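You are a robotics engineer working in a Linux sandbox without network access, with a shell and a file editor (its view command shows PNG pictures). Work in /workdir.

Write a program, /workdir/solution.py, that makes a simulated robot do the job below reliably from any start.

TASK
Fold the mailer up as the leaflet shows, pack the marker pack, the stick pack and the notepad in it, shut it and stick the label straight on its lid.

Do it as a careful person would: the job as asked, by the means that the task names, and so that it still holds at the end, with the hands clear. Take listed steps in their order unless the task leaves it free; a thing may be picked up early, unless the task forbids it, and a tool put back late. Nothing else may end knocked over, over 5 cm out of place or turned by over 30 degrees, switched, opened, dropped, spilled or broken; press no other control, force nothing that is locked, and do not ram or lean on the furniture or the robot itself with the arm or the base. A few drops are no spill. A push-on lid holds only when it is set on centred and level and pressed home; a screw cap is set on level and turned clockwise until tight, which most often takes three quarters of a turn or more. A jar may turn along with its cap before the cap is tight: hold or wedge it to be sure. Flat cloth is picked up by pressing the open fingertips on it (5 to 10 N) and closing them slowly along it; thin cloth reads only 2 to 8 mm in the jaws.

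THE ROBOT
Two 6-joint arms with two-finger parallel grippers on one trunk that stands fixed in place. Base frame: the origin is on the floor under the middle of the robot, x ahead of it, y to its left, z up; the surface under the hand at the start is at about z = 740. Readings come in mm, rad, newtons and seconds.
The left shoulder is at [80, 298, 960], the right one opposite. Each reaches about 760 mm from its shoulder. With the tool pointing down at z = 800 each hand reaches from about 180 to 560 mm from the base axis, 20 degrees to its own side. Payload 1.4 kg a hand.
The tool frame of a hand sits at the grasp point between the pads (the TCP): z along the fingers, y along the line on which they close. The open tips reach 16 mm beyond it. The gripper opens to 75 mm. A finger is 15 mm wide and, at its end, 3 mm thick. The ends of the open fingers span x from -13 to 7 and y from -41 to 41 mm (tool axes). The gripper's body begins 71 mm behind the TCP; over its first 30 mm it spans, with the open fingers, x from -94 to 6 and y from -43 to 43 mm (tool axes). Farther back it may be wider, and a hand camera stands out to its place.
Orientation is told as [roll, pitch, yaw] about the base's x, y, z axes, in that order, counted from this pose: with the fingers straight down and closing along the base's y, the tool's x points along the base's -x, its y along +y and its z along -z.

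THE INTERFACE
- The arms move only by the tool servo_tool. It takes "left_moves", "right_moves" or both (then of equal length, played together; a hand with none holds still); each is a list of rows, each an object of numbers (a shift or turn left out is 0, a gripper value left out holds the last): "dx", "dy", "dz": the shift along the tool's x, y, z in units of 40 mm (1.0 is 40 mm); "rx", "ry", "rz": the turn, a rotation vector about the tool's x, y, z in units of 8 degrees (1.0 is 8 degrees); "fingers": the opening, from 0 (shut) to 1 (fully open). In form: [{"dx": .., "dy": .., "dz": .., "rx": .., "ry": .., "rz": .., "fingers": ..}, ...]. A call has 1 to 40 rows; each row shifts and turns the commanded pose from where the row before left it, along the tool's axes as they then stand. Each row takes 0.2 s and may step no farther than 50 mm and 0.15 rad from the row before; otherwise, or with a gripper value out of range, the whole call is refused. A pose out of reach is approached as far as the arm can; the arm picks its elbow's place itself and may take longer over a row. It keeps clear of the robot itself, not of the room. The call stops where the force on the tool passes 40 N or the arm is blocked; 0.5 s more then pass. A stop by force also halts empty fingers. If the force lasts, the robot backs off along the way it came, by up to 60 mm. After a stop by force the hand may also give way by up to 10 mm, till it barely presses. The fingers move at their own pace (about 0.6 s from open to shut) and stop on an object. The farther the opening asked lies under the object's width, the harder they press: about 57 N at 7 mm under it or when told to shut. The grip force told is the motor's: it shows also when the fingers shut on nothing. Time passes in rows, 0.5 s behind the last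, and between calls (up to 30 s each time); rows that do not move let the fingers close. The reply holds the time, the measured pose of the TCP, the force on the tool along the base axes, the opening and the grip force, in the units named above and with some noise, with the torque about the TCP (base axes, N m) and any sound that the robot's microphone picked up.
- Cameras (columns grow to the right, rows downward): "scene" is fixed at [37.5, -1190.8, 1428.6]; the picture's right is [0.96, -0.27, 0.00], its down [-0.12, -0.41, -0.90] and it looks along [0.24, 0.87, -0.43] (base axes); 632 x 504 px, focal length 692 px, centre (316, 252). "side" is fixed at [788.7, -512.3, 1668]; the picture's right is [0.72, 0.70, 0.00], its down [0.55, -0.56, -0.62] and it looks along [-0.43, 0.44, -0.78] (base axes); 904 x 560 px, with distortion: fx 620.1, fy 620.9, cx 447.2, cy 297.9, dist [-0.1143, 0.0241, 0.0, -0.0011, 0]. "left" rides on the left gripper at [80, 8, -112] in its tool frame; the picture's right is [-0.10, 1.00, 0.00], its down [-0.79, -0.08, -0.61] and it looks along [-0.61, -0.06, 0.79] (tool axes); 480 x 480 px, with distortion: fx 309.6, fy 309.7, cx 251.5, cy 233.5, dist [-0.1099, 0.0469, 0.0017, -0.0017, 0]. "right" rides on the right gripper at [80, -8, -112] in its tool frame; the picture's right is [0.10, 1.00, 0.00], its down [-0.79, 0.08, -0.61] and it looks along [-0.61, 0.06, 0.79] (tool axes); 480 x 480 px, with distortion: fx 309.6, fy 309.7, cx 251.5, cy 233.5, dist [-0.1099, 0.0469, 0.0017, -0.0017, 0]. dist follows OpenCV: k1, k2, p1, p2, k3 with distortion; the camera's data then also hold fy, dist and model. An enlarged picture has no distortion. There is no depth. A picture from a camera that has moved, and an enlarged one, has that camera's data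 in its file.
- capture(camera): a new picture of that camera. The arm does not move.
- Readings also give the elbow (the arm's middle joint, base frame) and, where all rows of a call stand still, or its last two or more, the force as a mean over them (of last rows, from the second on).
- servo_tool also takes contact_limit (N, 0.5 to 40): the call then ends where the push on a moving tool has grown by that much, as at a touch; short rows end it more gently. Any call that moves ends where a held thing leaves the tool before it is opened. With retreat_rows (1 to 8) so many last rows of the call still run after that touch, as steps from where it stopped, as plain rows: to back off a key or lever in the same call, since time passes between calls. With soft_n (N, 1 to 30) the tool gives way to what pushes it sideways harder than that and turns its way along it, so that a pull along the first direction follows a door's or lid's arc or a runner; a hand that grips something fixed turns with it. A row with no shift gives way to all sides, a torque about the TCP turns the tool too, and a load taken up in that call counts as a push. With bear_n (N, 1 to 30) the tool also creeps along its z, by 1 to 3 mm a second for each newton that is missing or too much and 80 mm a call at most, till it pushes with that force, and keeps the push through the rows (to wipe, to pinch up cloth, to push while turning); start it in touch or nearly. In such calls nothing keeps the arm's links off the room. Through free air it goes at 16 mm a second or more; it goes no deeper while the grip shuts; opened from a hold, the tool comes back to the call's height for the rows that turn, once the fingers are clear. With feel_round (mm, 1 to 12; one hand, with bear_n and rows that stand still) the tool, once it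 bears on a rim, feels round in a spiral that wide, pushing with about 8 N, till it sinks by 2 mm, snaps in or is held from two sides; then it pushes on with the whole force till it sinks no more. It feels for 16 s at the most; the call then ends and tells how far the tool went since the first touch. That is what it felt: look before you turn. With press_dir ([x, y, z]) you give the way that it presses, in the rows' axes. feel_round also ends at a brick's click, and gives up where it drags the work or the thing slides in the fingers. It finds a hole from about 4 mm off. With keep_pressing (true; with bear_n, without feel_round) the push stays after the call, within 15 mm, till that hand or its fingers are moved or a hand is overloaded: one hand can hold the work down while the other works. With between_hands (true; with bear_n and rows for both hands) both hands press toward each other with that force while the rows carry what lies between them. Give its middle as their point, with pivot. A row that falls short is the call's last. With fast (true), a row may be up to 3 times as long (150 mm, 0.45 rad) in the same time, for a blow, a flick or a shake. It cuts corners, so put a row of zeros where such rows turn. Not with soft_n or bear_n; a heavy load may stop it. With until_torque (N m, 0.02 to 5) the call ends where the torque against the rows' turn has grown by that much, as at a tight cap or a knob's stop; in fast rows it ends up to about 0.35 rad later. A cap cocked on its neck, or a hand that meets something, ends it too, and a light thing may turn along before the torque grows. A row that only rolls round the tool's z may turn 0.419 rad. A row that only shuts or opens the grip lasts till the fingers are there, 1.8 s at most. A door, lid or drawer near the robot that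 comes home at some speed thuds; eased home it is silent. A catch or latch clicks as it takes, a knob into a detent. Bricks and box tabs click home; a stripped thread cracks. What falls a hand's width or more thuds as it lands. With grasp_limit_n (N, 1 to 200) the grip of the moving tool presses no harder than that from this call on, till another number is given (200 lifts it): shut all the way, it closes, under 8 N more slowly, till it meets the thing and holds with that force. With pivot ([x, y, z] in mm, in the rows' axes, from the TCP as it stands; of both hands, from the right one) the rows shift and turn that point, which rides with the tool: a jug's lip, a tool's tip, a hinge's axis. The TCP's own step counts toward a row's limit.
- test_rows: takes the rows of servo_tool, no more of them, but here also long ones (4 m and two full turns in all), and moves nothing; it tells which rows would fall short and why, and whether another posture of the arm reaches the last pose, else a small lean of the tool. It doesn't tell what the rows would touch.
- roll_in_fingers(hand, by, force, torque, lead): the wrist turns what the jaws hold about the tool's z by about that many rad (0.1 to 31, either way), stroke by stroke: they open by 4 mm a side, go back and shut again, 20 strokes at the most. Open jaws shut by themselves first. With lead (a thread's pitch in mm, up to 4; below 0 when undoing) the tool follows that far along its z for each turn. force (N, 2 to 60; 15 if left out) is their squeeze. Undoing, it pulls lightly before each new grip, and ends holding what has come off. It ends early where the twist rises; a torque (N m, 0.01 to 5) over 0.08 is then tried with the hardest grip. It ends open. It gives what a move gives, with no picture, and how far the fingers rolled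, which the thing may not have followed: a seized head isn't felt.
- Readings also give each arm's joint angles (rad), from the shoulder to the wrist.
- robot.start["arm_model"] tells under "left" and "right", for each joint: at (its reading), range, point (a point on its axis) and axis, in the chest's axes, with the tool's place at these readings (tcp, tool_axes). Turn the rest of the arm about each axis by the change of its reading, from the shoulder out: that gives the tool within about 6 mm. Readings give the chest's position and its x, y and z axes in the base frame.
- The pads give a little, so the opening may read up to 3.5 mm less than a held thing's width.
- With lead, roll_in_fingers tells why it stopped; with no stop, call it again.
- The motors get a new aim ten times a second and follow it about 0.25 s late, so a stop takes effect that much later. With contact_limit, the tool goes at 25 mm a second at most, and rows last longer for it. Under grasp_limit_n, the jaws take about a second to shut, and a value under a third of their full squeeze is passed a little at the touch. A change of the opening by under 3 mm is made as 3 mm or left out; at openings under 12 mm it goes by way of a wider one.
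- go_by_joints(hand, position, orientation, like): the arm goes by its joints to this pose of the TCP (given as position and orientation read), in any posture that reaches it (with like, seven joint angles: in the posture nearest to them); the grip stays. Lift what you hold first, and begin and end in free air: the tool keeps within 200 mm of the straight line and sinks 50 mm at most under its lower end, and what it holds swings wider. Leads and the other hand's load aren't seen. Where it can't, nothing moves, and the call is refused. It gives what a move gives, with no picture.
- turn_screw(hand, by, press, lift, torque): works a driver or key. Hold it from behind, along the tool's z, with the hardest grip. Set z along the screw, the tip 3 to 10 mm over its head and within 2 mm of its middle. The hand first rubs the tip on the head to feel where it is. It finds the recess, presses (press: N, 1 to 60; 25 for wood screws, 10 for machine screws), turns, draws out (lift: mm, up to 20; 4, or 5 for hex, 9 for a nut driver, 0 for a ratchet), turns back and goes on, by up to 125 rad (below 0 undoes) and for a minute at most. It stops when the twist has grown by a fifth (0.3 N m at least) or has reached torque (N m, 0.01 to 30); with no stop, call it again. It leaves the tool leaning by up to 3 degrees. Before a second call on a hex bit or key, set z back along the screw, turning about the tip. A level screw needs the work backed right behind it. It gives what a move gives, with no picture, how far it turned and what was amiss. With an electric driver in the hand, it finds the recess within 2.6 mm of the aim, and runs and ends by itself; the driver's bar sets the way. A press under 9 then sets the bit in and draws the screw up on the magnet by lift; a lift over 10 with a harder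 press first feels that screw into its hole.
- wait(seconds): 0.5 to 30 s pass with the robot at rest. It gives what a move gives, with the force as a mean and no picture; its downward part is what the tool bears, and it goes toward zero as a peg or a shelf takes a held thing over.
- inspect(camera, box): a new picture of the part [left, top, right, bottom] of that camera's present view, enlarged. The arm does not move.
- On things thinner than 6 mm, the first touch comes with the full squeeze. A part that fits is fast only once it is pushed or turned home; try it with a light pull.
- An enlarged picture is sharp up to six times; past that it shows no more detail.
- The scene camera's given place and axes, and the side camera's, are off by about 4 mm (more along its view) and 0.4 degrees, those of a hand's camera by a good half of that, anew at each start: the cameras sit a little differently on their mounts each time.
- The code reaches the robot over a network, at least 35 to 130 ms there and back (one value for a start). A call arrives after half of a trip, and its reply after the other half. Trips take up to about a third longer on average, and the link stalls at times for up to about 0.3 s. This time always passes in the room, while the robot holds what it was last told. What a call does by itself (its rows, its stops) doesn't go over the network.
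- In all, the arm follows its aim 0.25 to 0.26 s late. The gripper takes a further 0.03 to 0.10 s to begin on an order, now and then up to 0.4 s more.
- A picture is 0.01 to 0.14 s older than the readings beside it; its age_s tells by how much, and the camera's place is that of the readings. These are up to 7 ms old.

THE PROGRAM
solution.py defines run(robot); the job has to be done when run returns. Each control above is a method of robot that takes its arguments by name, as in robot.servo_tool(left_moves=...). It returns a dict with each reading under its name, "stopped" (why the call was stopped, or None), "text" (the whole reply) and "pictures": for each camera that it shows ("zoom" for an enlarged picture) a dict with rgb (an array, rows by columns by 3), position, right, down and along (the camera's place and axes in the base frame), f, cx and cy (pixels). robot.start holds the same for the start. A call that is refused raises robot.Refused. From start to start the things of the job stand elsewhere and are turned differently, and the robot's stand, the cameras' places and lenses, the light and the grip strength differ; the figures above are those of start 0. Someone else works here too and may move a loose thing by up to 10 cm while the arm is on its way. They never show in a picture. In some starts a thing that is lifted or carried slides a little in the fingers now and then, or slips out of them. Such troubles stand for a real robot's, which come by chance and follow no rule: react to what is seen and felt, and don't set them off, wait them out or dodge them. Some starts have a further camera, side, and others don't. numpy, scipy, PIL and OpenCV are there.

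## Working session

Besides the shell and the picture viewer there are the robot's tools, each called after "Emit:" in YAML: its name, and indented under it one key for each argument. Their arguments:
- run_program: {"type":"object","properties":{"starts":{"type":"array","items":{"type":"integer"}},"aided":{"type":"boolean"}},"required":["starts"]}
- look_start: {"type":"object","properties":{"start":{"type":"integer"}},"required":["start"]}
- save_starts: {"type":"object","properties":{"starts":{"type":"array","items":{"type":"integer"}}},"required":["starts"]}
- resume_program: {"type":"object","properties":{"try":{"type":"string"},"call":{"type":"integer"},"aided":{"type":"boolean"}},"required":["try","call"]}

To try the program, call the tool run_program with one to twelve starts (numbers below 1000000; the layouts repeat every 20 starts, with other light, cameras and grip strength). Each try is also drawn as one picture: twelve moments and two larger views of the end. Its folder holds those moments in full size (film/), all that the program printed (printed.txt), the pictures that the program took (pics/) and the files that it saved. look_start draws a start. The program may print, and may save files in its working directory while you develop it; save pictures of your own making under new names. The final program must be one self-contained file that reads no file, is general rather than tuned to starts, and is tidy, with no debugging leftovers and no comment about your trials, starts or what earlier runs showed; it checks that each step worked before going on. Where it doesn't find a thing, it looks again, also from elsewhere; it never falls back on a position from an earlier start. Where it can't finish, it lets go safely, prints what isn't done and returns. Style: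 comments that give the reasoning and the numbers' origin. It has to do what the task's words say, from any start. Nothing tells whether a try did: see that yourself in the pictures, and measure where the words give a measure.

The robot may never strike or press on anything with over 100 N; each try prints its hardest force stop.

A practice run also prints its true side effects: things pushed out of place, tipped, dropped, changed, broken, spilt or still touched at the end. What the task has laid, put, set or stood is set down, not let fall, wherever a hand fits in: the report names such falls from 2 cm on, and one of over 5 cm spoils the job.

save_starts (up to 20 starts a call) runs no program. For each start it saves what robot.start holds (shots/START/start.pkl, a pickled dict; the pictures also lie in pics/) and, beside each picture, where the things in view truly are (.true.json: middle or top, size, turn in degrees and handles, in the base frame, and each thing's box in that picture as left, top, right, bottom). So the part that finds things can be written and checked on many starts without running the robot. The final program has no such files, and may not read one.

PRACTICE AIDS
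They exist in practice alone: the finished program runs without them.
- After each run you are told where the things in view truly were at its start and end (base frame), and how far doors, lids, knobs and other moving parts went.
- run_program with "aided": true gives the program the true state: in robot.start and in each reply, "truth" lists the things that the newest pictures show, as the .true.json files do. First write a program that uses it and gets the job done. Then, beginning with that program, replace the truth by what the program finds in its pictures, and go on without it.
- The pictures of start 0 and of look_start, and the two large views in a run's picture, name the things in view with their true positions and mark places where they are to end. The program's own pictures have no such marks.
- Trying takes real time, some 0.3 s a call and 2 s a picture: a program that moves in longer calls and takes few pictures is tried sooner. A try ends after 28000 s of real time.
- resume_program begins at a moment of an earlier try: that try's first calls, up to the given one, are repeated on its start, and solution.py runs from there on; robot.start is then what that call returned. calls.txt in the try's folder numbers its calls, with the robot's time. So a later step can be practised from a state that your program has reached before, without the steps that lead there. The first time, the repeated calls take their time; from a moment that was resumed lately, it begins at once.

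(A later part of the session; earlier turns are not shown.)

```bash
cd /workdir && cat src/a_*.py src/b_*.py
```

```text
import copy
import functools
import itertools
import re

import cv2
import numpy as np
from scipy import ndimage
from scipy.optimize import least_squares
from scipy.spatial.distance import cdist
from scipy.spatial.transform import Rotation

X, Y, Z = np.eye(3)
TABLE = 740.0                          # height of the table top
DOWN = np.diag([-1.0, 1.0, -1.0])      # tool axes at roll = pitch = yaw = 0
OTHER = {'left': 'right', 'right': 'left'}
POSE = ('x', 'y', 'yaw')


class Unfinished(Exception):
    """The job cannot go on; the text tells why."""


def vec(*values):
    return np.array(values, float)


def unit(v):
    return v / np.linalg.norm(v)


def cos(degrees):
    return np.cos(np.radians(degrees))


def sin(degrees):
    return np.sin(np.radians(degrees))


def turn(axis, degrees=None):
    """Rotation matrix about an axis, or of a rotation vector in rad."""
    axis = np.asarray(axis, float)
    return cv2.Rodrigues(axis if degrees is None else unit(axis) * np.radians(degrees))[0]


def turn_vector(rotation):
    return Rotation.from_matrix(rotation).as_rotvec()


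def wrap(degrees):
    return (degrees + 180) % 360 - 180


def climb(worth, start, steps, halvings):
    """Goes from the start to ever better values, by steps along one axis that are halved at each top."""
    best, steps = (worth(start), start), np.diag(np.array(steps, float))
    for _ in range(halvings + 1):
        for _ in range(12):
            top = max(((worth(best[1] + step), best[1] + step) for step in (*steps, *-steps)), key=lambda own: own[0])
            if top[0] <= best[0]:
                break
            best = top
        steps /= 2
    return best[1]


# ---------------------------------------------------------------- the mailer

CARD = 3.0      # thickness; the creases turn about the middle of the card


def _both_halves(half):
    return half + [(-x, y) for x, y in half[::-1]]


def _panels():
    """The flat blank as measured in pictures from above: name -> (parent, point on the crease,
    crease axis, outline). The origin is the middle of the base, y points to the lid, and a
    positive angle lifts a panel off the table. A trailing + or - tells the side in x."""
    panels = {
        'base': (None, None, None, _both_halves([(103.4, -64.5), (103.4, 64)])),
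        'front': ('base', (0, -64.5), -X, _both_halves([(100.5, -64.5), (100.5, -128.8)])),
        'back': ('base', (0, 64), X, _both_halves([(100.5, 64), (100.5, 129)])),
        'lid': ('back', (0, 129), X, _both_halves([(92.5, 129), (92.5, 253.8)])),
        'flap': ('lid', (0, 253.8), X, _both_halves(
            [(87.7, 253.8), (87.7, 293), (84.3, 302.6), (77.4, 309.8), (68, 313.2)]))}
    ear = [(100.5, 67.2), (157, 67.2), (160.5, 71), (160.5, 111.5), (135, 125.2), (100.5, 127.5)]
    sides = {
        'front ear': ('front', ear[0][0], [(x, -y) for x, y in ear]),
        'back ear': ('back', ear[0][0], ear),
        'outer': ('base', 103.4, [(103.4, -65.6), (169, -65.6), (169, 65.6), (103.4, 65.6)]),
        'top': ('outer', 169, [(169, -62), (175.6, -62), (175.6, 62), (169, 62)]),
        'inner': ('top', 175.6, [(175.6, -62), (238.7, -59.5), (238.7, 59.5), (175.6, 62)]),
        'wing': ('lid', 92.5, [(92.5, 131), (103, 133.6), (117.2, 141.8), (131, 156.8),
                               (140.5, 170.7), (148.4, 185), (148.3, 228), (92.5, 247.5)])}
    for sign, mark in ((1, '+'), (-1, '-')):
        for name, (parent, crease, outline) in sides.items():
            panels[name + mark] = (parent + mark if parent in sides else parent, (sign * crease, 0),
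                                   -sign * Y, [(sign * x, y) for x, y in outline])
    return panels


PANELS = _panels()
BLANK = [panel[3] for panel in PANELS.values()]


def named(part, side):
    return part + ('+' if side > 0 else '-')


class Mailer:
    """Where the mailer stands and how far each crease is folded, in degrees."""

    worked = ()         # panels that the fingers are meant to touch

    def __init__(self, x, y, yaw, folds=None):
        self.x, self.y, self.yaw = x, y, yaw
        self.folds = dict.fromkeys(PANELS, 0.0) | (folds or {})

    def but(self, folds):
        return Mailer(self.x, self.y, self.yaw, self.folds | folds)

    def without(self, *panels):
        box = self.but({})
        box.worked = panels
        return box

    @property
    def axes(self):
        return turn(Z, self.yaw)

    def at(self, x, y, z=0.0):
        """A point of the mailer's frame (z from the table up) in the base frame."""
        return vec(self.x, self.y, TABLE) + self.axes @ vec(x, y, z)

    def local(self, points):
        return (points - self.at(0, 0)) @ self.axes

    def frames(self):
        """For each panel (R, t): R @ (x, y, 0) + t is where its flat point (x, y) now is."""
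        frames = {'base': (self.axes, self.at(0, 0, CARD / 2))}
        for name, (parent, point, axis, _) in PANELS.items():
            if parent:
                (rot, shift), own, point = frames[parent], turn(axis, self.folds[name]), vec(*point, 0)
                frames[name] = rot @ own, shift + rot @ (point - own @ point)
        return frames

    def moved(self, changes):
        """The mailer after these changes of x, y, yaw and folds."""
        x, y, yaw = (getattr(self, name) + changes.get(name, 0) for name in POSE)
        return Mailer(x, y, yaw, {name: angle + changes.get(name, 0) for name, angle in self.folds.items()})

    def hulls(self):
        return [np.array(PANELS[name][3]) @ rot[:, :2].T + shift for name, (rot, shift) in self.frames().items()]

    def slabs(self):
        return [(*frame, tuple(PANELS[name][3]), CARD) for name, frame in self.frames().items()]


class Block:
    """A box-shaped thing; its first size lies along the heading yaw, and its foot `lift` mm above
    the table."""

    def __init__(self, x, y, yaw, size, lift=0.0):
        self.x, self.y, self.yaw, self.size, self.lift = x, y, yaw, vec(*size), lift

    axes, at, local = Mailer.axes, Mailer.at, Mailer.local

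    def moved(self, changes):
        return Block(*(getattr(self, name) + changes.get(name, 0) for name in POSE), self.size, self.lift)

    @property
    def outline(self):
        return vec((1, -1), (1, 1), (-1, 1), (-1, -1)) * self.size[:2] / 2

    def hulls(self):
        return [np.array([self.at(*corner, self.lift + z) for corner in self.outline for z in (0, self.size[2])])]

    def flat_gap(self, points):
        """The distance of points from the block, as seen from above."""
        return np.linalg.norm(np.maximum(abs(self.local(points)[..., :2]) - self.size[:2] / 2, 0), axis=-1)

    def gap(self, spheres):
        beyond = np.abs(self.local(spheres[:, :3]) - (self.lift + self.size[2] / 2) * Z) - self.size / 2
        return (np.linalg.norm(np.maximum(beyond, 0), axis=1) - spheres[:, 3]).min()


# ------------------------------------------------------------------ the arms

MOVING = [0, 1, 3, 4, 5, 6]      # of the seven joints that are read, the third is fixed
# How hard each joint holds its aim (N m/rad), from how far it gives under a known push.
STIFFNESS = vec(300, 330, 300, 15, 13, 7)
# How far friction keeps each joint behind its aim, from the readings after free moves.
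FRICTION = np.radians([0.1, 0.28, 0.25, 1.1, 0.9, 0.95])


def _beads(a, b, radius_a, radius_b):
    """Spheres (x, y, z, radius) that fill a tapered rod."""
    a, b = vec(*a, radius_a), vec(*b, radius_b)
    count = int(np.linalg.norm(b[:3] - a[:3]) / max(6, 0.7 * min(radius_a, radius_b))) + 1
    return a + np.arange(count + 1)[:, None] / count * (b - a)


def placed(spheres, position, rot):
    return np.column_stack([spheres[:, :3] @ rot.T + position, spheres[:, 3]])


@functools.cache
def gripper_spheres(gap):
    """The gripper in its tool frame: the body and two triangular blades."""
    parts = [_beads((-82, y, -86), (-6, y, -86), 15, 15) for y in (-30, 0, 30)]
    for s in (-1, 1):
        y = s * gap / 2
        parts += [_beads((tip, y + 2 * s, 13), (root, y + 13 * s, -68), 3, 13)
                  for tip, root in ((3, -5), (-3, -42), (-4, -80))]
    return np.vstack(parts)


class Chain:
    """Kinematics of one arm, from the model that the robot gives at the start."""

    def __init__(self, start, side):
        model, chest = start['arm_model'][side], vec(*start['chest position'])
        camera = (92, 8 if side == 'left' else -8, -123)
        self.behind = np.vstack([_beads((-14, 0, -135), camera, 8, 8), [[*camera, 20]],     # camera and roll motor
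                                 _beads((-44, 0, -120), (-44, 0, -166), 32, 32)])
        self.zero = vec(*model['at'])[MOVING]
        self.limits = np.array(model['range'])[MOVING]
        self.points = np.array(model['point'])[MOVING] + chest
        self.axes = np.array([unit(vec(*model['axis'][i])) for i in MOVING])
        self.tcp = vec(*model['tcp']) + chest
        self.tool = Rotation.from_matrix(np.array(model['tool_axes']).T).as_matrix()
        self.ahead, _, points, axes = self.links(self.solve(vec(350, self.points[0, 1], 860), DOWN, self.zero)[0])
        self.levers = np.cross(axes, self.ahead - points)

    def off_by(self, error):
        """The arm as it truly is: six offsets of the joints, then a shift and a turn of the whole.
        Straight ahead of the shoulder the place of the tool reads right, whatever the offsets."""
        true, rot = copy.copy(self), turn(error[9:])
        shift = self.ahead + error[6:9] - error[:6] @ self.levers
        true.points, true.tcp = ((points - self.ahead) @ rot.T + shift for points in (self.points, self.tcp))
        true.zero, true.axes, true.tool = self.zero - error[:6], self.axes @ rot.T, rot @ self.tool
        return true

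    def links(self, q):
        rot, shift, points, axes = np.eye(3), np.zeros(3), [], []
        for point, axis, angle in zip(self.points, self.axes, q - self.zero):
            points.append(rot @ point + shift)
            axes.append(rot @ axis)
            own = turn(axis * angle)
            rot, shift = rot @ own, shift + rot @ (point - own @ point)
        return rot @ self.tcp + shift, rot @ self.tool, np.array(points), np.array(axes)

    def pose(self, q):
        return self.links(q)[:2]

    def solve(self, position, rotation, q):
        """Joint angles near q for a pose, and the miss in mm (a radian counts as 200 mm)."""
        for _ in range(60):
            p, rot, points, axes = self.links(q)
            error = np.r_[position - p, 200 * cv2.Rodrigues(rotation @ rot.T)[0].ravel()]
            if np.abs(error).max() < 0.02:
                break
            jac = np.r_[np.cross(axes, p - points).T, 200 * axes.T]
            step = np.linalg.solve(jac.T @ jac + 25 * np.eye(6), jac.T @ error)
            q = np.clip(q + step * min(1, 0.4 / np.abs(step).max()), *self.limits.T)
        return q, np.linalg.norm(error)

    def give(self, q, point, force):
        """How far the joints give when the tool pushes with this force at this point."""
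        _, _, points, axes = self.links(q)
        return np.cross(axes, point - points) @ force / 1000 / STIFFNESS

    def spheres(self, q, gap, load):
        """The whole arm as spheres: load, gripper, roll motor, wrist motor and bracket, forearm, elbow."""
        p, rot, points, axes = self.links(q)
        hand = placed(np.vstack([load, gripper_spheres(5 * int(np.ceil(max(gap, 0) / 5))), self.behind]), p, rot)
        wrist = p + rot @ vec(-44, 0, -166)
        outward = unit(points[4] - wrist)
        # The forearm is cranked: it starts 60 mm beside the elbow and is 245 mm long.
        crank = points[3] + turn(axes[2], 13.8) @ unit(points[2] - points[3]) * 245
        return np.vstack([hand, _beads(wrist, wrist + 55 * outward, 35, 37), _beads(wrist + 35 * outward, points[3], 36, 45),
                          _beads(points[3], crank, 38, 38), _beads(points[2], (points[1] + points[2]) / 2, 38, 38)])


def sphere_gap(a, b):
    return (cdist(a[:, :3], b[:, :3]) - a[:, None, 3] - b[None, :, 3]).min()


def arms_gap(a, b):
    """The gap between two arms, each given as (true spheres, spheres as read). The robot stops a
    move that would bring the latter within some 15 mm of each other."""
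    return min(sphere_gap(a[0], b[0]), sphere_gap(a[1], b[1]) - 15)


def outline_distance(points, outline):
    """Distance of 2-D points from a convex outline; 0 inside it."""
    a = np.array(outline, float)
    edge = np.roll(a, -1, 0) - a
    rel = points[:, None] - a
    along = np.clip((rel * edge).sum(2) / (edge * edge).sum(1), 0, 1)
    side = edge[:, 0] * rel[..., 1] - edge[:, 1] * rel[..., 0]
    outside = (side > 0).any(1) & (side < 0).any(1)
    return np.linalg.norm(rel - along[..., None] * edge, axis=2).min(1) * outside


def panel_gaps(spheres, mailer):
    gaps = {}
    for name, (rot, shift) in mailer.frames().items():
        if name in mailer.worked:
            continue
        local = (spheres[:, :3] - shift) @ rot
        gaps[name] = (np.hypot(outline_distance(local[:, :2], PANELS[name][3]), local[:, 2])
                      - spheres[:, 3] - CARD / 2).min()
    return gaps


class Aim:
    """A place for one hand: the tool has the axes `rot`, its fingers are `gap` mm apart, and the
    end of one finger (`finger` = -1 or 1 along the tool's y; 0 is midway between the two) is at
    `at`. The hand pushes with the force `push`, at a point that lies `lever` from that end.
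    `box` is the mailer as it will then stand, where the hand has changed it on the way."""

    def __init__(self, at, rot, gap=0.0, finger=0, push=(0, 0, 0), lever=(0, 0, 0), box=None):
        self.at, self.rot, self.gap, self.finger, self.box = np.array(at, float), rot, gap, finger, box
        self.push, self.lever = np.array(push, float), np.array(lever, float)

    def but(self, by=(0, 0, 0), **changes):
        new = Aim(**(vars(self) | changes))
        new.at = new.at + by
        return new

    @property
    def tcp(self):
        return self.at - self.rot @ vec(0, self.finger * max(self.gap, 0) / 2, 16)

    def seen_from(self, finger):
        return self.but(self.rot[:, 1] * (finger - self.finger) * max(self.gap, 0) / 2, finger=finger)

    def toward(self, goal, share):
        own = self.seen_from(goal.finger)
        mix = lambda a, b: a + share * (b - a)
        rot = own.rot @ turn(share * turn_vector(own.rot.T @ goal.rot))
        return Aim(mix(own.at, goal.at), rot, mix(own.gap, goal.gap), goal.finger, mix(own.push, goal.push),
                   mix(own.lever, goal.lever))


class Arm:
    """One arm: what it was last told, what it reads, and how its readings are off."""

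    def __init__(self, start, side):
        self.side, self.chain = side, Chain(start, side)
        self.error, self.true = np.zeros(12), self.chain
        self.load = np.zeros((0, 4))        # spheres of what the jaws carry, in the tool's frame
        self.read(start)
        self.rest()

    def read(self, reply):
        get = lambda name: reply[f'{self.side}_{name}']
        self.reading = vec(*get('position')), Rotation.from_euler('xyz', get('orientation')).as_matrix() @ DOWN
        self.q = self.chain.solve(*self.reading, vec(*get('joint angles'))[MOVING])[0]
        self.force, self.gap = vec(*get('force')), get('opening')

    def rest(self, gap=None):
        """At the start, and after a stop, the command lies where the tool is."""
        self.told, self.aim = self.reading, self.aim_at(self.q, self.gap if gap is None else gap)
        self.wanted, self.drag, self.unsure = self.q, np.zeros(6), False

    def fall_short(self):
        """Where the robot ends a call short of its aims, the command is left at a pose that can only
        be guessed from the readings."""
        self.wanted, self.aim, self.unsure = self.q, self.aim_at(self.q, self.aim.gap).but(push=self.aim.push, lever=self.aim.lever), True
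        self.told = self.command(self.aim)

    def correct(self, play=np.zeros(6)):
        """Takes up the errors found so far, and what the joints are off by at the present work."""
        self.true = self.chain.off_by(self.error + np.r_[play, np.zeros(6)])
        self.aim = self.aim_at(self.wanted, self.aim.gap).but(push=self.aim.push, lever=self.aim.lever)

    def aim_at(self, q, gap):
        position, rot = self.true.pose(q)
        return Aim(position + 16 * rot[:, 2], rot, gap)

    def here(self, finger=0):
        return self.aim_at(self.q, self.gap).seen_from(finger)

    def joints_for(self, aim, near=None):
        """Joint angles for an aim and their miss: near the given ones if that reaches it, else
        from a half-bent arm that points at the aim."""
        found = [] if near is None else [self.true.solve(aim.tcp, aim.rot, near)]
        if not found or found[0][1] > 1:
            way = aim.at - self.true.points[0]
            q = np.r_[np.arctan2(way[1], way[0]) * self.true.axes[0, 2], np.radians([35, 100, 45, 90, 0])]
            found.append(self.true.solve(aim.tcp, aim.rot, q))
        return min(found, key=lambda result: round(result[1] / 3))

    def bulks(self, aims):
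        """For each aim what the arm fills, as (true spheres, spheres as read and as told); None
        where the aim is out of reach."""
        q, (low, high) = None, self.chain.limits.T
        for aim in aims:
            q, miss = self.joints_for(aim, q)
            asked = q + self.true.give(q, aim.at + aim.lever, aim.push)
            within = miss < 1 and (asked > low + 0.04).all() and (asked < high - 0.04).all()
            yield self.bulk(q, aim.gap, *[asked][:int(aim.push.any())]) if within else None

    def bulk(self, q, gap, *asked):
        return (self.true.spheres(q, gap, self.load),
                np.vstack([self.chain.spheres(own, gap, self.load[:0]) for own in (q, *asked)]))

    def sweep(self, aims=()):
        """All that the arm fills at these aims, or else where it now is."""
        bulks = [bulk for bulk in self.bulks(aims) if bulk] or [self.bulk(self.q, self.gap)]
        return tuple(np.vstack(part) for part in zip(*bulks))

    def reaches(self, aims):
        return all(self.bulks(aims))

    def between(self, start, goal):
        """Aims up to a goal, at most 30 mm apart. The tool turns as it does when the joints turn
        evenly, so it never passes the end of the wrist's range."""
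        q0, q1 = self.joints_for(start)[0], self.joints_for(goal)[0]
        count = int(max(np.abs(q1 - q0).max() / 0.13, np.linalg.norm(goal.tcp - start.tcp) / 30)) + 1
        aims = []
        for share in np.arange(1, count) / count:
            rot = self.true.pose(q0 + share * (q1 - q0))[1]
            aims.append(Aim(start.tcp + share * (goal.tcp - start.tcp) + 16 * rot[:, 2], rot,
                            start.gap + share * (goal.gap - start.gap)))
        return aims + [goal]

    def command(self, aim):
        """The pose to ask for. It lies beyond the aim by what the soft joints give under the push
        and by what friction holds each one back in the way that it is turning."""
        q, _ = self.joints_for(aim, self.wanted)
        self.drag, self.wanted = np.clip(self.drag + 2 * (q - self.wanted), -FRICTION, FRICTION), q
        asked = q + self.drag + self.true.give(q, aim.at + aim.lever, aim.push)
        return self.chain.pose(np.clip(asked, *self.chain.limits.T))


def _rows_needed(a, b, step, degrees):
    return max(1, int(np.ceil(max(np.linalg.norm(b[0] - a[0]) / step,
                                  np.degrees(np.linalg.norm(turn_vector(a[1].T @ b[1]))) / degrees) - 1e-6)))


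class Rig:
    """The robot, moved by aims in the true base frame."""

    def __init__(self, robot):
        self.robot = robot
        self.arms = {side: Arm(robot.start, side) for side in OTHER}
        self.reply, self.clicks = robot.start, 0

    def take(self, reply):
        self.reply = reply
        self.clicks += reply['text'].count('click')
        for arm in self.arms.values():
            arm.read(reply)
        return reply

    def move(self, paths, step=40, degrees=7.5, carrying=False, **options):
        """Leads each hand through its list of aims; lists for both hands are played together.
        step and degrees are the most that an aim advances in a row of 0.2 s."""
        paths = {side: [path] if isinstance(path, Aim) else list(path) for side, path in paths.items()}
        arms = {side: self.arms[side] for side in paths}
        rows, heading_for = {side: [] for side in paths}, []
        for index in range(max(map(len, paths.values()))):
            goals = {side: path[min(index, len(path) - 1)] for side, path in paths.items()}
            count = max(_rows_needed((arms[side].aim.tcp, arms[side].aim.rot), (goal.tcp, goal.rot), step, degrees)
                        for side, goal in goals.items())
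            for share in np.arange(1, count + 1) / count:
                ends = {}
                for side, arm in arms.items():
                    aim = arm.aim.toward(goals[side], share)
                    ends[side] = arm.command(aim), aim.gap
                # A change of push moves the command as well: keep that within a row's limits.
                parts = max(_rows_needed(arms[side].told, pose, max(min(45, 1.3 * step), 10), 8.2)
                            for side, (pose, _) in ends.items())
                for side, (pose, gap) in ends.items():
                    rows[side] += self._rows(arms[side].told, pose, parts, gap)
                    arms[side].told = pose
                heading_for += [index] * parts
            for side, arm in arms.items():
                arm.aim = goals[side]
        for first in range(0, len(next(iter(rows.values()))), 40):
            self.take(self.robot.servo_tool(**{f'{side}_moves': own[first:first + 40]
                                               for side, own in rows.items()}, **options))
            stop = self.reply['stopped']
            if stop:
                # A stop sets the commands of both hands to where they are: the idle one bears down again.
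                idle = {side: arm.aim for side, arm in self.arms.items() if side not in paths and arm.aim.push.any()}
                for arm in self.arms.values():
                    arm.rest(arm.aim.gap)
                row = re.search(r'row (\d+)', self.reply['text'])
                if idle:
                    self.move(idle, step=15)
                if carrying or 'left the tool' not in stop or not row:
                    return False
                # Card that glides out of the jaws is no mishap.
                index = heading_for[first + int(row[1]) - 1]
                return self.move({side: path[min(index, len(path) - 1):] for side, path in paths.items()},
                                 step, degrees, **options)
            if 'out of reach' in self.reply['text']:
                self.wait(0.5)
                for arm in arms.values():
                    arm.fall_short()
                return False
        return True

    def pin(self, side):
        """Gives a hand in free air an absolute command, the pose that it is at."""
        arm = self.arms[side]
        (position, rot), joints = arm.reading, self.reply[f'{side}_joint angles']
        try:
            self.take(self.robot.go_by_joints(hand=side, position=position.tolist(), like=list(joints),
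                                              orientation=Rotation.from_matrix(rot @ DOWN).as_euler('xyz').tolist()))
        except self.robot.Refused:
            return
        arm.rest(arm.aim.gap)
        arm.told = position, rot

    @staticmethod
    def _rows(start, end, count, gap):
        spin = turn_vector(start[1].T @ end[1]) / count
        rows = []
        for i in range(count):
            shift = (start[1] @ turn(spin * i)).T @ (end[0] - start[0]) / count
            values = [*shift / 40, *np.degrees(spin) / 8, np.clip(gap / 75, 0, 1)]
            rows.append(dict(zip(('dx', 'dy', 'dz', 'rx', 'ry', 'rz', 'fingers'), map(float, values))))
        return rows

    def go(self, side, *aims, **options):
        return self.move({side: aims}, **options)

    def wait(self, seconds):
        self.take(self.robot.wait(seconds=seconds))

    def touch(self, side, aim, depth=14, force=6):
        """Lowers the fingers in 2 mm steps from the aim till they bear on something. Returns the
        aim at that height, or None. The force reading holds up to 5 N of joint friction."""
        arm = self.arms[side]
        for down in range(0, depth + 1, 2):
            self.go(side, aim.but(-down * Z), step=15)
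            if arm.force[2] > force:
                return aim.but(at=vec(*aim.at[:2], arm.here(aim.finger).at[2] + 0.08 * arm.force[2]))
        return None
```

```bash
cd /workdir && cat src/c_room.py src/d_eye.py
```

```text
# ------------------------------------------------------- finding room to move

CHEST = (130, 370, 870, 930)      # the plate that carries the arms: front, half width, bottom, top; the robot keeps 30 mm off it
CELL = 5.0                        # mm a cell of the map of the table
MAP = np.stack(np.meshgrid(np.arange(0, 1000, CELL), np.arange(-800, 800, CELL), TABLE, indexing='ij'), -1)[:, :, 0]


def tool_axes(closing, pointing):
    z = unit(pointing)
    y = unit(closing - z * (closing @ z))
    return np.column_stack([np.cross(y, z), y, z])


def leaning(toward, degrees):
    """A direction that points down and leans by so many degrees toward a level one."""
    return sin(degrees) * toward - cos(degrees) * Z


def on_map(values, points):
    cells = np.rint((points[..., :2] - MAP[0, 0, :2]) / CELL).astype(int)
    return values[np.clip(cells[..., 0], 0, len(values) - 1), np.clip(cells[..., 1], 0, values.shape[1] - 1)]


class Room:
    """What stands on the table, and ways for an arm between it."""

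    def __init__(self, rig):
        self.rig = rig
        self.box = None
        self.things = {}        # name -> Block
        self.clutter = np.full(MAP.shape[:2], 1000.0)     # how far each cell is from anything else
        self.holding = {}       # side -> the aim at which that hand holds the mailer

    def gap(self, spheres, boxes):
        """The least distance of an arm from the table, the things and the mailer in each of these
        states. Clutter counts as 300 mm high."""
        gaps, low = [(spheres[:, 2] - spheres[:, 3]).min() - TABLE], spheres[spheres[:, 2] < TABLE + 330]
        if len(low):
            gaps += [min(panel_gaps(low, box).values()) for box in boxes if box]
            gaps += [thing.gap(low) for thing in self.things.values()]
            gaps.append((on_map(self.clutter, low) - low[:, 3]).min() + 10)
        return min(gaps)

    def clearance(self, side, aims, boxes=(), other=None, touching=45, floor=-np.inf):
        """The least gap at these aims, the last mm of the fingers aside; -inf out of reach. The
        count ends early once it is under the floor."""
        least = np.inf
        for aim, bulk in zip(aims, self.rig.arms[side].bulks(aims)):
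            if bulk is None:
                return -np.inf
            spheres, (x, y, z, r) = bulk[0], np.vstack(bulk).T
            chest = np.linalg.norm(np.maximum(0, [x - CHEST[0], abs(y) - CHEST[1], CHEST[2] - z, z - CHEST[3]]), axis=0) - r
            if touching:
                spheres = spheres[(spheres[:, :3] - aim.at) @ aim.rot[:, 2] < -touching]
            least = min(least, 3 * (chest.min() - 30), self.gap(spheres, [aim.box] if aim.box and touching else boxes),
                        np.inf if other is None else arms_gap(bulk, other))
            if least < floor:
                break
        return least

    def best(self, side, plans, boxes=(), other=None, enough=np.inf, **options):
        """Of several lists of aims for one job, the first with enough room or else the one with the most."""
        best = plans[0], -np.inf
        for plan in plans:
            room = self.clearance(side, plan, boxes, other, floor=best[1], **options)
            if room > best[1]:
                best = plan, room
            if room >= enough:
                break
        return best

    def park(self, side, gap=None):
        """A place out to the hand's own side, above all that stands on the table."""
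        return Aim((290, 330 if side == 'left' else -330, TABLE + 190), DOWN, self.rig.arms[side].aim.gap if gap is None else gap)

    def make_way(self, side, aims, margin):
        """Parks the other hand, unless it holds the mailer, if it is near these aims."""
        other = OTHER[side]
        if other not in self.holding and arms_gap(self.rig.arms[side].sweep(aims), self.rig.arms[other].sweep()) < margin:
            self.travel(other, self.park(other), make_way=False)

    def way(self, side, goal, margin):
        """Aims through free air to a goal: straight, over the top or by way of the hand's own side,
        whichever comes first with that margin; else the best of these and some chance detours."""
        arm, chance = self.rig.arms[side], np.random.default_rng(0)
        start, park = arm.aim.but(push=0 * Z), self.park(side, goal.gap)
        up = lambda aim, height: aim.but(max(0, TABLE + height - aim.at[2]) * Z)
        front = lambda aim: aim.but(-60 * X + 30 * Z)
        near = lambda aim: aim.but(chance.normal(0, 45, 3) - chance.uniform(0, 90) * aim.rot[:, 2])
        ways = [[], [up(start, 90), up(goal, 90)], [up(start, 150), up(goal, 150)], [front(start), front(goal)],
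                [park], [up(start, 130), park, up(goal, 130)], [front(start), park, front(goal)],
                [up(start, 270), up(goal, 270)], [park, up(goal, 270)], [up(start, 270), park]]
        ways += [[near(start), *[near(park)] * (i % 2), near(goal)] for i in range(40)]
        others, best = self.rig.arms[OTHER[side]].sweep(), (-np.inf, None)
        enough = min(margin, *[self.clearance(side, [aim], [self.box], others, 0) - 2 for aim in (start, goal)])
        for way in ways:
            if best[1] is None or arm.reaches(way):
                path = [aim for a, b in zip([start] + way, way + [goal]) for aim in arm.between(a, b)]
                room = self.clearance(side, path, [self.box], others, 0, best[0])
                if room > best[0] or best[1] is None:
                    best = room, path
                if room >= enough:
                    break
        return best[1]

    def travel(self, side, goal, margin=14, make_way=True, **options):
        """Takes a hand to a goal; if it is held up, once more with a wider margin."""
        arm = self.rig.arms[side]
        arm.correct()
        for more in (0, 20):
            if make_way:
                self.make_way(side, arm.between(arm.aim, goal), 20 + 2 * more)
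            if arm.unsure:
                self.rig.pin(side)
            if self.rig.move({side: self.way(side, goal, margin + more)}, **options):
                return True
        return False


# ---------------------------------------------------------------- the cameras

LENS_RAY = unit(vec(-0.37, 0, 0.97))     # in tool axes: the middle of what the fingers leave free
SIDES = 10                               # no outline has more corners


def looks_like(kind, rgb):
    """Tests of colour, on red and blue against green as shares of the brightness, and on the
    brightness against that of the table. The limits lie between the values measured in pictures."""
    red, green, blue = rgb[:3]
    red, blue, light = (red - green) / (red + green + blue + 30), (blue - green) / (red + green + blue + 30), rgb[3]
    if kind == 'card':
        return np.minimum(red, 0) - blue > 0.115
    if kind == 'table':
        return np.maximum(red, blue) < -0.025
    if kind == 'notepad':
        return (red > 0.05) & (blue > -0.02) & (red > blue + 0.045)
    if kind == 'stick pack':
        return (red > 0.01) & (blue > 0.035) & (blue > red - 0.035)
    grey = (np.maximum(red, blue) > -0.03) & (abs(red) < 0.06) & (abs(blue) < 0.06)
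    return grey & {'label': light > 1.25, 'feeder': light < 1.1, 'marker pack': True}[kind]


def camera_pose(picture):
    axes = np.column_stack([picture[name] for name in ('right', 'down', 'along')])
    return vec(*picture['position']), Rotation.from_matrix(axes).as_matrix()


def view_aim(target, heading, slope, distance, roll=0.0, gap=0.0):
    """An aim from which a hand's camera looks at a point: along a heading, so many degrees down."""
    level = vec(cos(heading), sin(heading), 0)
    rot = tool_axes(np.cross(Z, level), leaning(level, 90 - slope - 21)) @ turn(LENS_RAY, roll)
    return Aim(target - distance * rot @ LENS_RAY - rot @ (vec(80, 0, -112) - 16 * Z), rot, gap)


@functools.cache
def rim(outline):
    """For a convex outline: points every 5 mm on it with their outward normals, and its sides as
    rows (normal x, normal y, distance)."""
    corners = np.array(outline, float)
    points, normals, sides = [], [], []
    for a, b in zip(corners, np.roll(corners, -1, 0)):
        normal = unit(vec(b[1] - a[1], a[0] - b[0]))
        normal *= np.sign(normal @ (a - corners.mean(0)))
        count = int(np.linalg.norm(b - a) / 5)
        points += [a + (b - a) * (i + 0.5) / count for i in range(count)]
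        normals += [normal] * count
        sides.append([*normal, normal @ a])
    flat = lambda rows: np.c_[np.reshape(rows, (-1, 2)), np.zeros(len(rows))]
    return flat(points), flat(normals), np.array(sides + sides[:1] * (SIDES - len(sides)))


class Solid:
    """A thing as convex slabs, for casting rays at it."""

    def __init__(self, thing):
        self.slabs = thing.slabs()
        self.rots, self.shifts = (np.array([slab[i] for slab in self.slabs]) for i in (0, 1))
        self.halves = vec(*[slab[3] / 2 for slab in self.slabs])

    def place(self, index, local):
        return np.einsum('nij,nj->ni', self.rots[index], local) + self.shifts[index]

    def hits(self, eye, points):
        """For each ray from the eye through a point and each slab: how far behind the point the ray
        enters the slab, in mm; inf where it misses."""
        sides = np.array([rim(slab[2])[2] for slab in self.slabs])
        faces = np.tile([[0, 0, 1.0], [0, 0, -1]], (len(sides), 1, 1))
        normals = np.concatenate([sides * (1, 1, 0), faces], 1) @ self.rots.transpose(0, 2, 1)
        room = np.c_[sides[..., 2], self.halves, self.halves] + np.einsum('spk,sk->sp', normals, self.shifts - eye)
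        depth = np.linalg.norm(points - eye, axis=1)
        rate = np.tensordot(((points - eye) / depth[:, None]).astype(np.float32), normals.astype(np.float32), (1, 2)) + 1e-9
        reach = room.astype(np.float32) / rate
        enter, leave = np.where(rate < 0, reach, 0).max(2), np.where(rate > 0, reach, np.inf).min(2)
        return np.where(enter < leave, enter - depth[:, None], np.inf)

    def edges(self, eye):
        """Points on the rims of the faces that look toward the eye, as (slab, place in the slab,
        way out of the face across the ray, whether no part of the thing lies beyond)."""
        rims = [rim(slab[2]) for slab in self.slabs]
        index = np.concatenate([np.full(len(points), i) for i, (points, _, _) in enumerate(rims)])
        local, normal = (np.vstack([own[i] for own in rims]) for i in (0, 1))
        facing = np.sign(np.einsum('sk,sk->s', eye - self.shifts, self.rots[:, :, 2]))
        local = local + np.outer((facing * self.halves)[index], Z)
        points, normal = self.place(index, local), np.einsum('nij,nj->ni', self.rots[index], normal)
        rays = (points - eye) / np.linalg.norm(points - eye, axis=1)[:, None]
        way = np.cross(np.cross(normal, self.rots[index, :, 2]), rays)
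        slant = np.linalg.norm(way, axis=1)
        way *= (np.sign((way * normal).sum(1)) / np.maximum(slant, 1e-6))[:, None]
        own = index[:, None] == np.arange(len(self.slabs))
        inside, beyond = (np.where(own, np.inf, self.hits(eye, points + step * way)).min(1) for step in (-1, 3))
        keep = (inside > -1) & (beyond > 8) & (slant > 0.3)
        return index[keep], local[keep], way[keep], np.isinf(beyond[keep])


class Camera:
    def __init__(self, picture, arm):
        self.first, self.arm, self.seat = picture, arm, camera_pose(picture)
        self.error = np.zeros(6)        # how it sits on its mount: shift and turn in its own axes
        self.gains = np.ones(3, np.float32)        # what takes the colour cast out of its pictures
        if arm:
            (position, axes), (tcp, rot) = self.seat, arm.reading
            self.seat = rot.T @ (position - tcp), rot.T @ axes


class View:
    """One picture, and where its camera truly stood: for a hand's camera, at the joint angles q."""

    posed = None, None      # the errors that the pose was last reckoned for, and that pose

    def __init__(self, camera, picture, q, spheres):
        self.camera, self.rgb, self.q = camera, picture['rgb'], q
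        self.lens = picture['f'], picture.get('fy', picture['f']), picture['cx'], picture['cy']
        self.distortion = picture.get('dist')
        self.play = np.zeros(6)         # how far the joints, or a fixed camera, were off for this picture alone
        self.errors = [camera.error, self.play] + ([camera.arm.error] if camera.arm else [])
        self.hidden, self.maps = self.cover(spheres), {}

    def pose(self):
        state = np.concatenate(self.errors).tobytes()
        if state != self.posed[0]:
            camera, (position, axes), error = self.camera, self.camera.seat, self.camera.error + self.play
            if camera.arm:
                tcp, rot = camera.arm.chain.off_by(camera.arm.error).pose(self.q + self.play)
                position, axes, error = tcp + rot @ position, rot @ axes, camera.error
            self.posed = state, (position + axes @ error[:3], axes @ turn(error[3:]))
        return self.posed[1]

    def project(self, points):
        eye, axes = self.pose()
        x, y, z = np.moveaxis((points - eye) @ axes, -1, 0)
        x, y = (np.clip(value / np.maximum(z, 1e-3), -1.2, 1.2) for value in (x, y))
        if self.distortion is not None:
            k1, k2, p1, p2, k3 = self.distortion
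            r = x * x + y * y
            gain = 1 + r * (k1 + r * (k2 + r * k3))
            x, y = x * gain + 2 * p1 * x * y + p2 * (r + 2 * x * x), y * gain + p1 * (r + 2 * y * y) + 2 * p2 * x * y
        return np.stack([self.lens[0] * x + self.lens[2], self.lens[1] * y + self.lens[3]], -1).astype(np.float32)

    def cover(self, spheres):
        """The part of the picture that these spheres may fill."""
        eye, axes = self.pose()
        depth = (spheres[:, :3] - eye) @ axes[:, 2]
        spheres, depth = spheres[depth > 25], depth[depth > 25]
        mask = np.zeros(self.rgb.shape[:2], np.uint8)
        for pixel, radius in zip(self.project(spheres[:, :3]), self.lens[0] * ((spheres[:, 3] + 3) / depth + 0.01)):
            cv2.circle(mask, tuple(map(int, pixel)), int(radius), 1, -1)
        return mask

    def layers(self):
        """Red, green, blue, and the brightness as a multiple of the table's."""
        rgb = self.rgb * self.camera.gains
        light = rgb.sum(2)
        green = looks_like('table', [*np.moveaxis(rgb, 2, 0), light]) & (self.hidden == 0)
        return np.dstack([rgb, light / (np.percentile(light[green], 65) if green.sum() > 3000 else 330)])

    def free(self, pixels):
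        return cv2.remap(self.hidden, pixels, None, cv2.INTER_NEAREST, borderValue=1) == 0

    def colours(self, points):
        """The layers at a 2-D array of points, and whether nothing of the robot is before them."""
        pixels = self.project(points)
        layers = cv2.remap(self.layers, pixels, None, cv2.INTER_LINEAR, borderMode=cv2.BORDER_REPLICATE)
        return np.moveaxis(layers, 2, 0), self.free(pixels)

    def votes(self, kind, points):
        """1 for the points that have the colour of this kind, -1 for the others, 0 for unseen ones."""
        rgb, free = self.colours(points)
        return free * (np.float32(2) * looks_like(kind, rgb) - 1)

    def overlap(self, kind, hulls):
        """How much more of this kind than of others the hulls of these sets of points cover, in pixels of
        a picture of half the size and without distortion."""
        (eye, axes), (fx, fy, cx, cy) = self.pose(), self.lens
        if kind not in self.maps:
            v, u = np.mgrid[:len(self.rgb):2, :self.rgb.shape[1]:2]
            self.maps[kind] = self.votes(kind, eye + np.stack([(u - cx) / fx, (v - cy) / fy, np.ones(u.shape)], -1) @ axes.T)
        mask = np.zeros(self.maps[kind].shape, np.uint8)
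        for points in hulls:
            ahead = (points - eye) @ axes
            pixels = ahead[:, :2] / np.maximum(ahead[:, 2:], 20) * (fx, fy) + (cx, cy)
            cv2.fillConvexPoly(mask, cv2.convexHull(np.int32(pixels * 8)), 1, shift=4)
        return self.maps[kind][mask > 0].sum()

    def match(self, solid, reach, inner=False):
        """Looks across each edge of the mailer, so many mm each way, for the nearest step from card
        to something else; with `inner` also, where card lies behind card, for a step in brightness.
        Gives the edge points in sight and the steps' offsets (nan: none)."""
        eye, _ = self.pose()
        index, local, way, clear = solid.edges(eye)
        points = solid.place(index, local)
        seen = (clear | inner) & self.free(self.project(points[None]))[0] if len(points) else clear
        index, local, way, points, clear = (part[seen] for part in (index, local, way, points, clear))
        if not len(points):
            return index, local, way, np.zeros(0)
        pixel = np.linalg.norm(points - eye, axis=1).mean() / self.lens[0]
        step = max(pixel, 0.5, reach / 25)
        offsets = step * np.arange(-int(reach / step) - 5, int(reach / step) + 6)
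        (red, green, blue, _), free = self.colours(points[:, None] + offsets[:, None] * way[:, None])
        yellow, light = np.minimum(red, green) - blue, red + green + blue + 30
        card, clear = yellow / light, clear[:, None]
        drop = np.where(clear, yellow[:, :-2] - yellow[:, 2:], abs(light[:, :-2] - light[:, 2:]))
        before, peak, after = drop[:, 2:-4], drop[:, 3:-3], drop[:, 4:-2]
        strong = np.where(clear, (peak > 0.2 * yellow[:, 1:-7]) & (card[:, 1:-7] > 0.13) & (card[:, 8:] < 0.1), peak > 0.13 * light[:, 4:-4])
        good = (peak >= before) & (peak > after) & strong & free[:, :-8] & free[:, 8:]
        places = offsets[4:-4] + step * (after - before) / np.maximum(2 * (2 * peak - before - after), 1e-6)
        best = np.where(good, abs(places), np.inf).argmin(1)[:, None]
        found = np.where(good.any(1), np.take_along_axis(places, best, 1)[:, 0], np.nan)
        return index, local, way, found


def fit(thing, loose, views, errors, reaches, inner=False):
    """Moves a thing till its edges lie on those in the views. loose: name -> how far that value may
    be off. errors: (array, spreads) of camera and arm errors that are adjusted, in place, as well.
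    Each round looks for edges within one of the reaches. Gives the thing and what is left of the spreads."""
    change = np.zeros(len(loose))
    arrays = [change] + [array for array, _ in errors]
    starts = np.cumsum([0] + [len(array) for array in arrays])
    spread = np.concatenate([list(loose.values())] + [own for _, own in errors])
    solid_at = lambda values: Solid(thing.moved(dict(zip(loose, values))))
    for reach in reaches:
        solid, nudged = solid_at(change), [solid_at(change + 0.01 * e) for e in np.eye(len(loose))]
        rows, offsets = [np.zeros((0, len(spread)))], [np.zeros(0)]
        for view in views:
            index, local, way, found = view.match(solid, reach, inner)
            index, local, way, found = (part[~np.isnan(found)] for part in (index, local, way, found))
            points, (eye, axes) = solid.place(index, local), view.pose()
            own = np.zeros((len(points), len(spread)))
            for column, other in enumerate(nudged):
                own[:, column] = ((other.place(index, local) - points) * way).sum(1) / 0.01
            for array, start in zip(arrays[1:], starts[1:]):
                if any(array is mine for mine in view.errors):
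                    for i in range(len(array)):
                        array[i] += 1e-4
                        eye2, axes2 = view.pose()
                        array[i] -= 1e-4
                        own[:, start + i] = (((points - eye2) @ axes2 @ axes.T + eye - points) * way).sum(1) / 1e-4
            rows.append(own)
            offsets.append(found)
        rows, offsets, now = np.vstack(rows) * spread, np.concatenate(offsets), np.concatenate(arrays) / spread
        step, scale = np.zeros(len(spread)), max(reach / 4, 0.7)
        for _ in range(6):      # neighbouring points share their errors, so each counts as if off by 2 scales
            weighed = rows.T / (4 * scale ** 2 * (1 + ((offsets - rows @ step) / scale) ** 2))
            normal = weighed @ rows + np.eye(len(spread))
            step = np.linalg.solve(normal, weighed @ offsets - now)
        for array, start in zip(arrays, starts):
            array += (step * spread)[start:start + len(array)]
    left = np.sqrt(np.diag(np.linalg.inv(normal))) * spread
    return thing.moved(dict(zip(loose, change))), dict(zip(loose, left))
```

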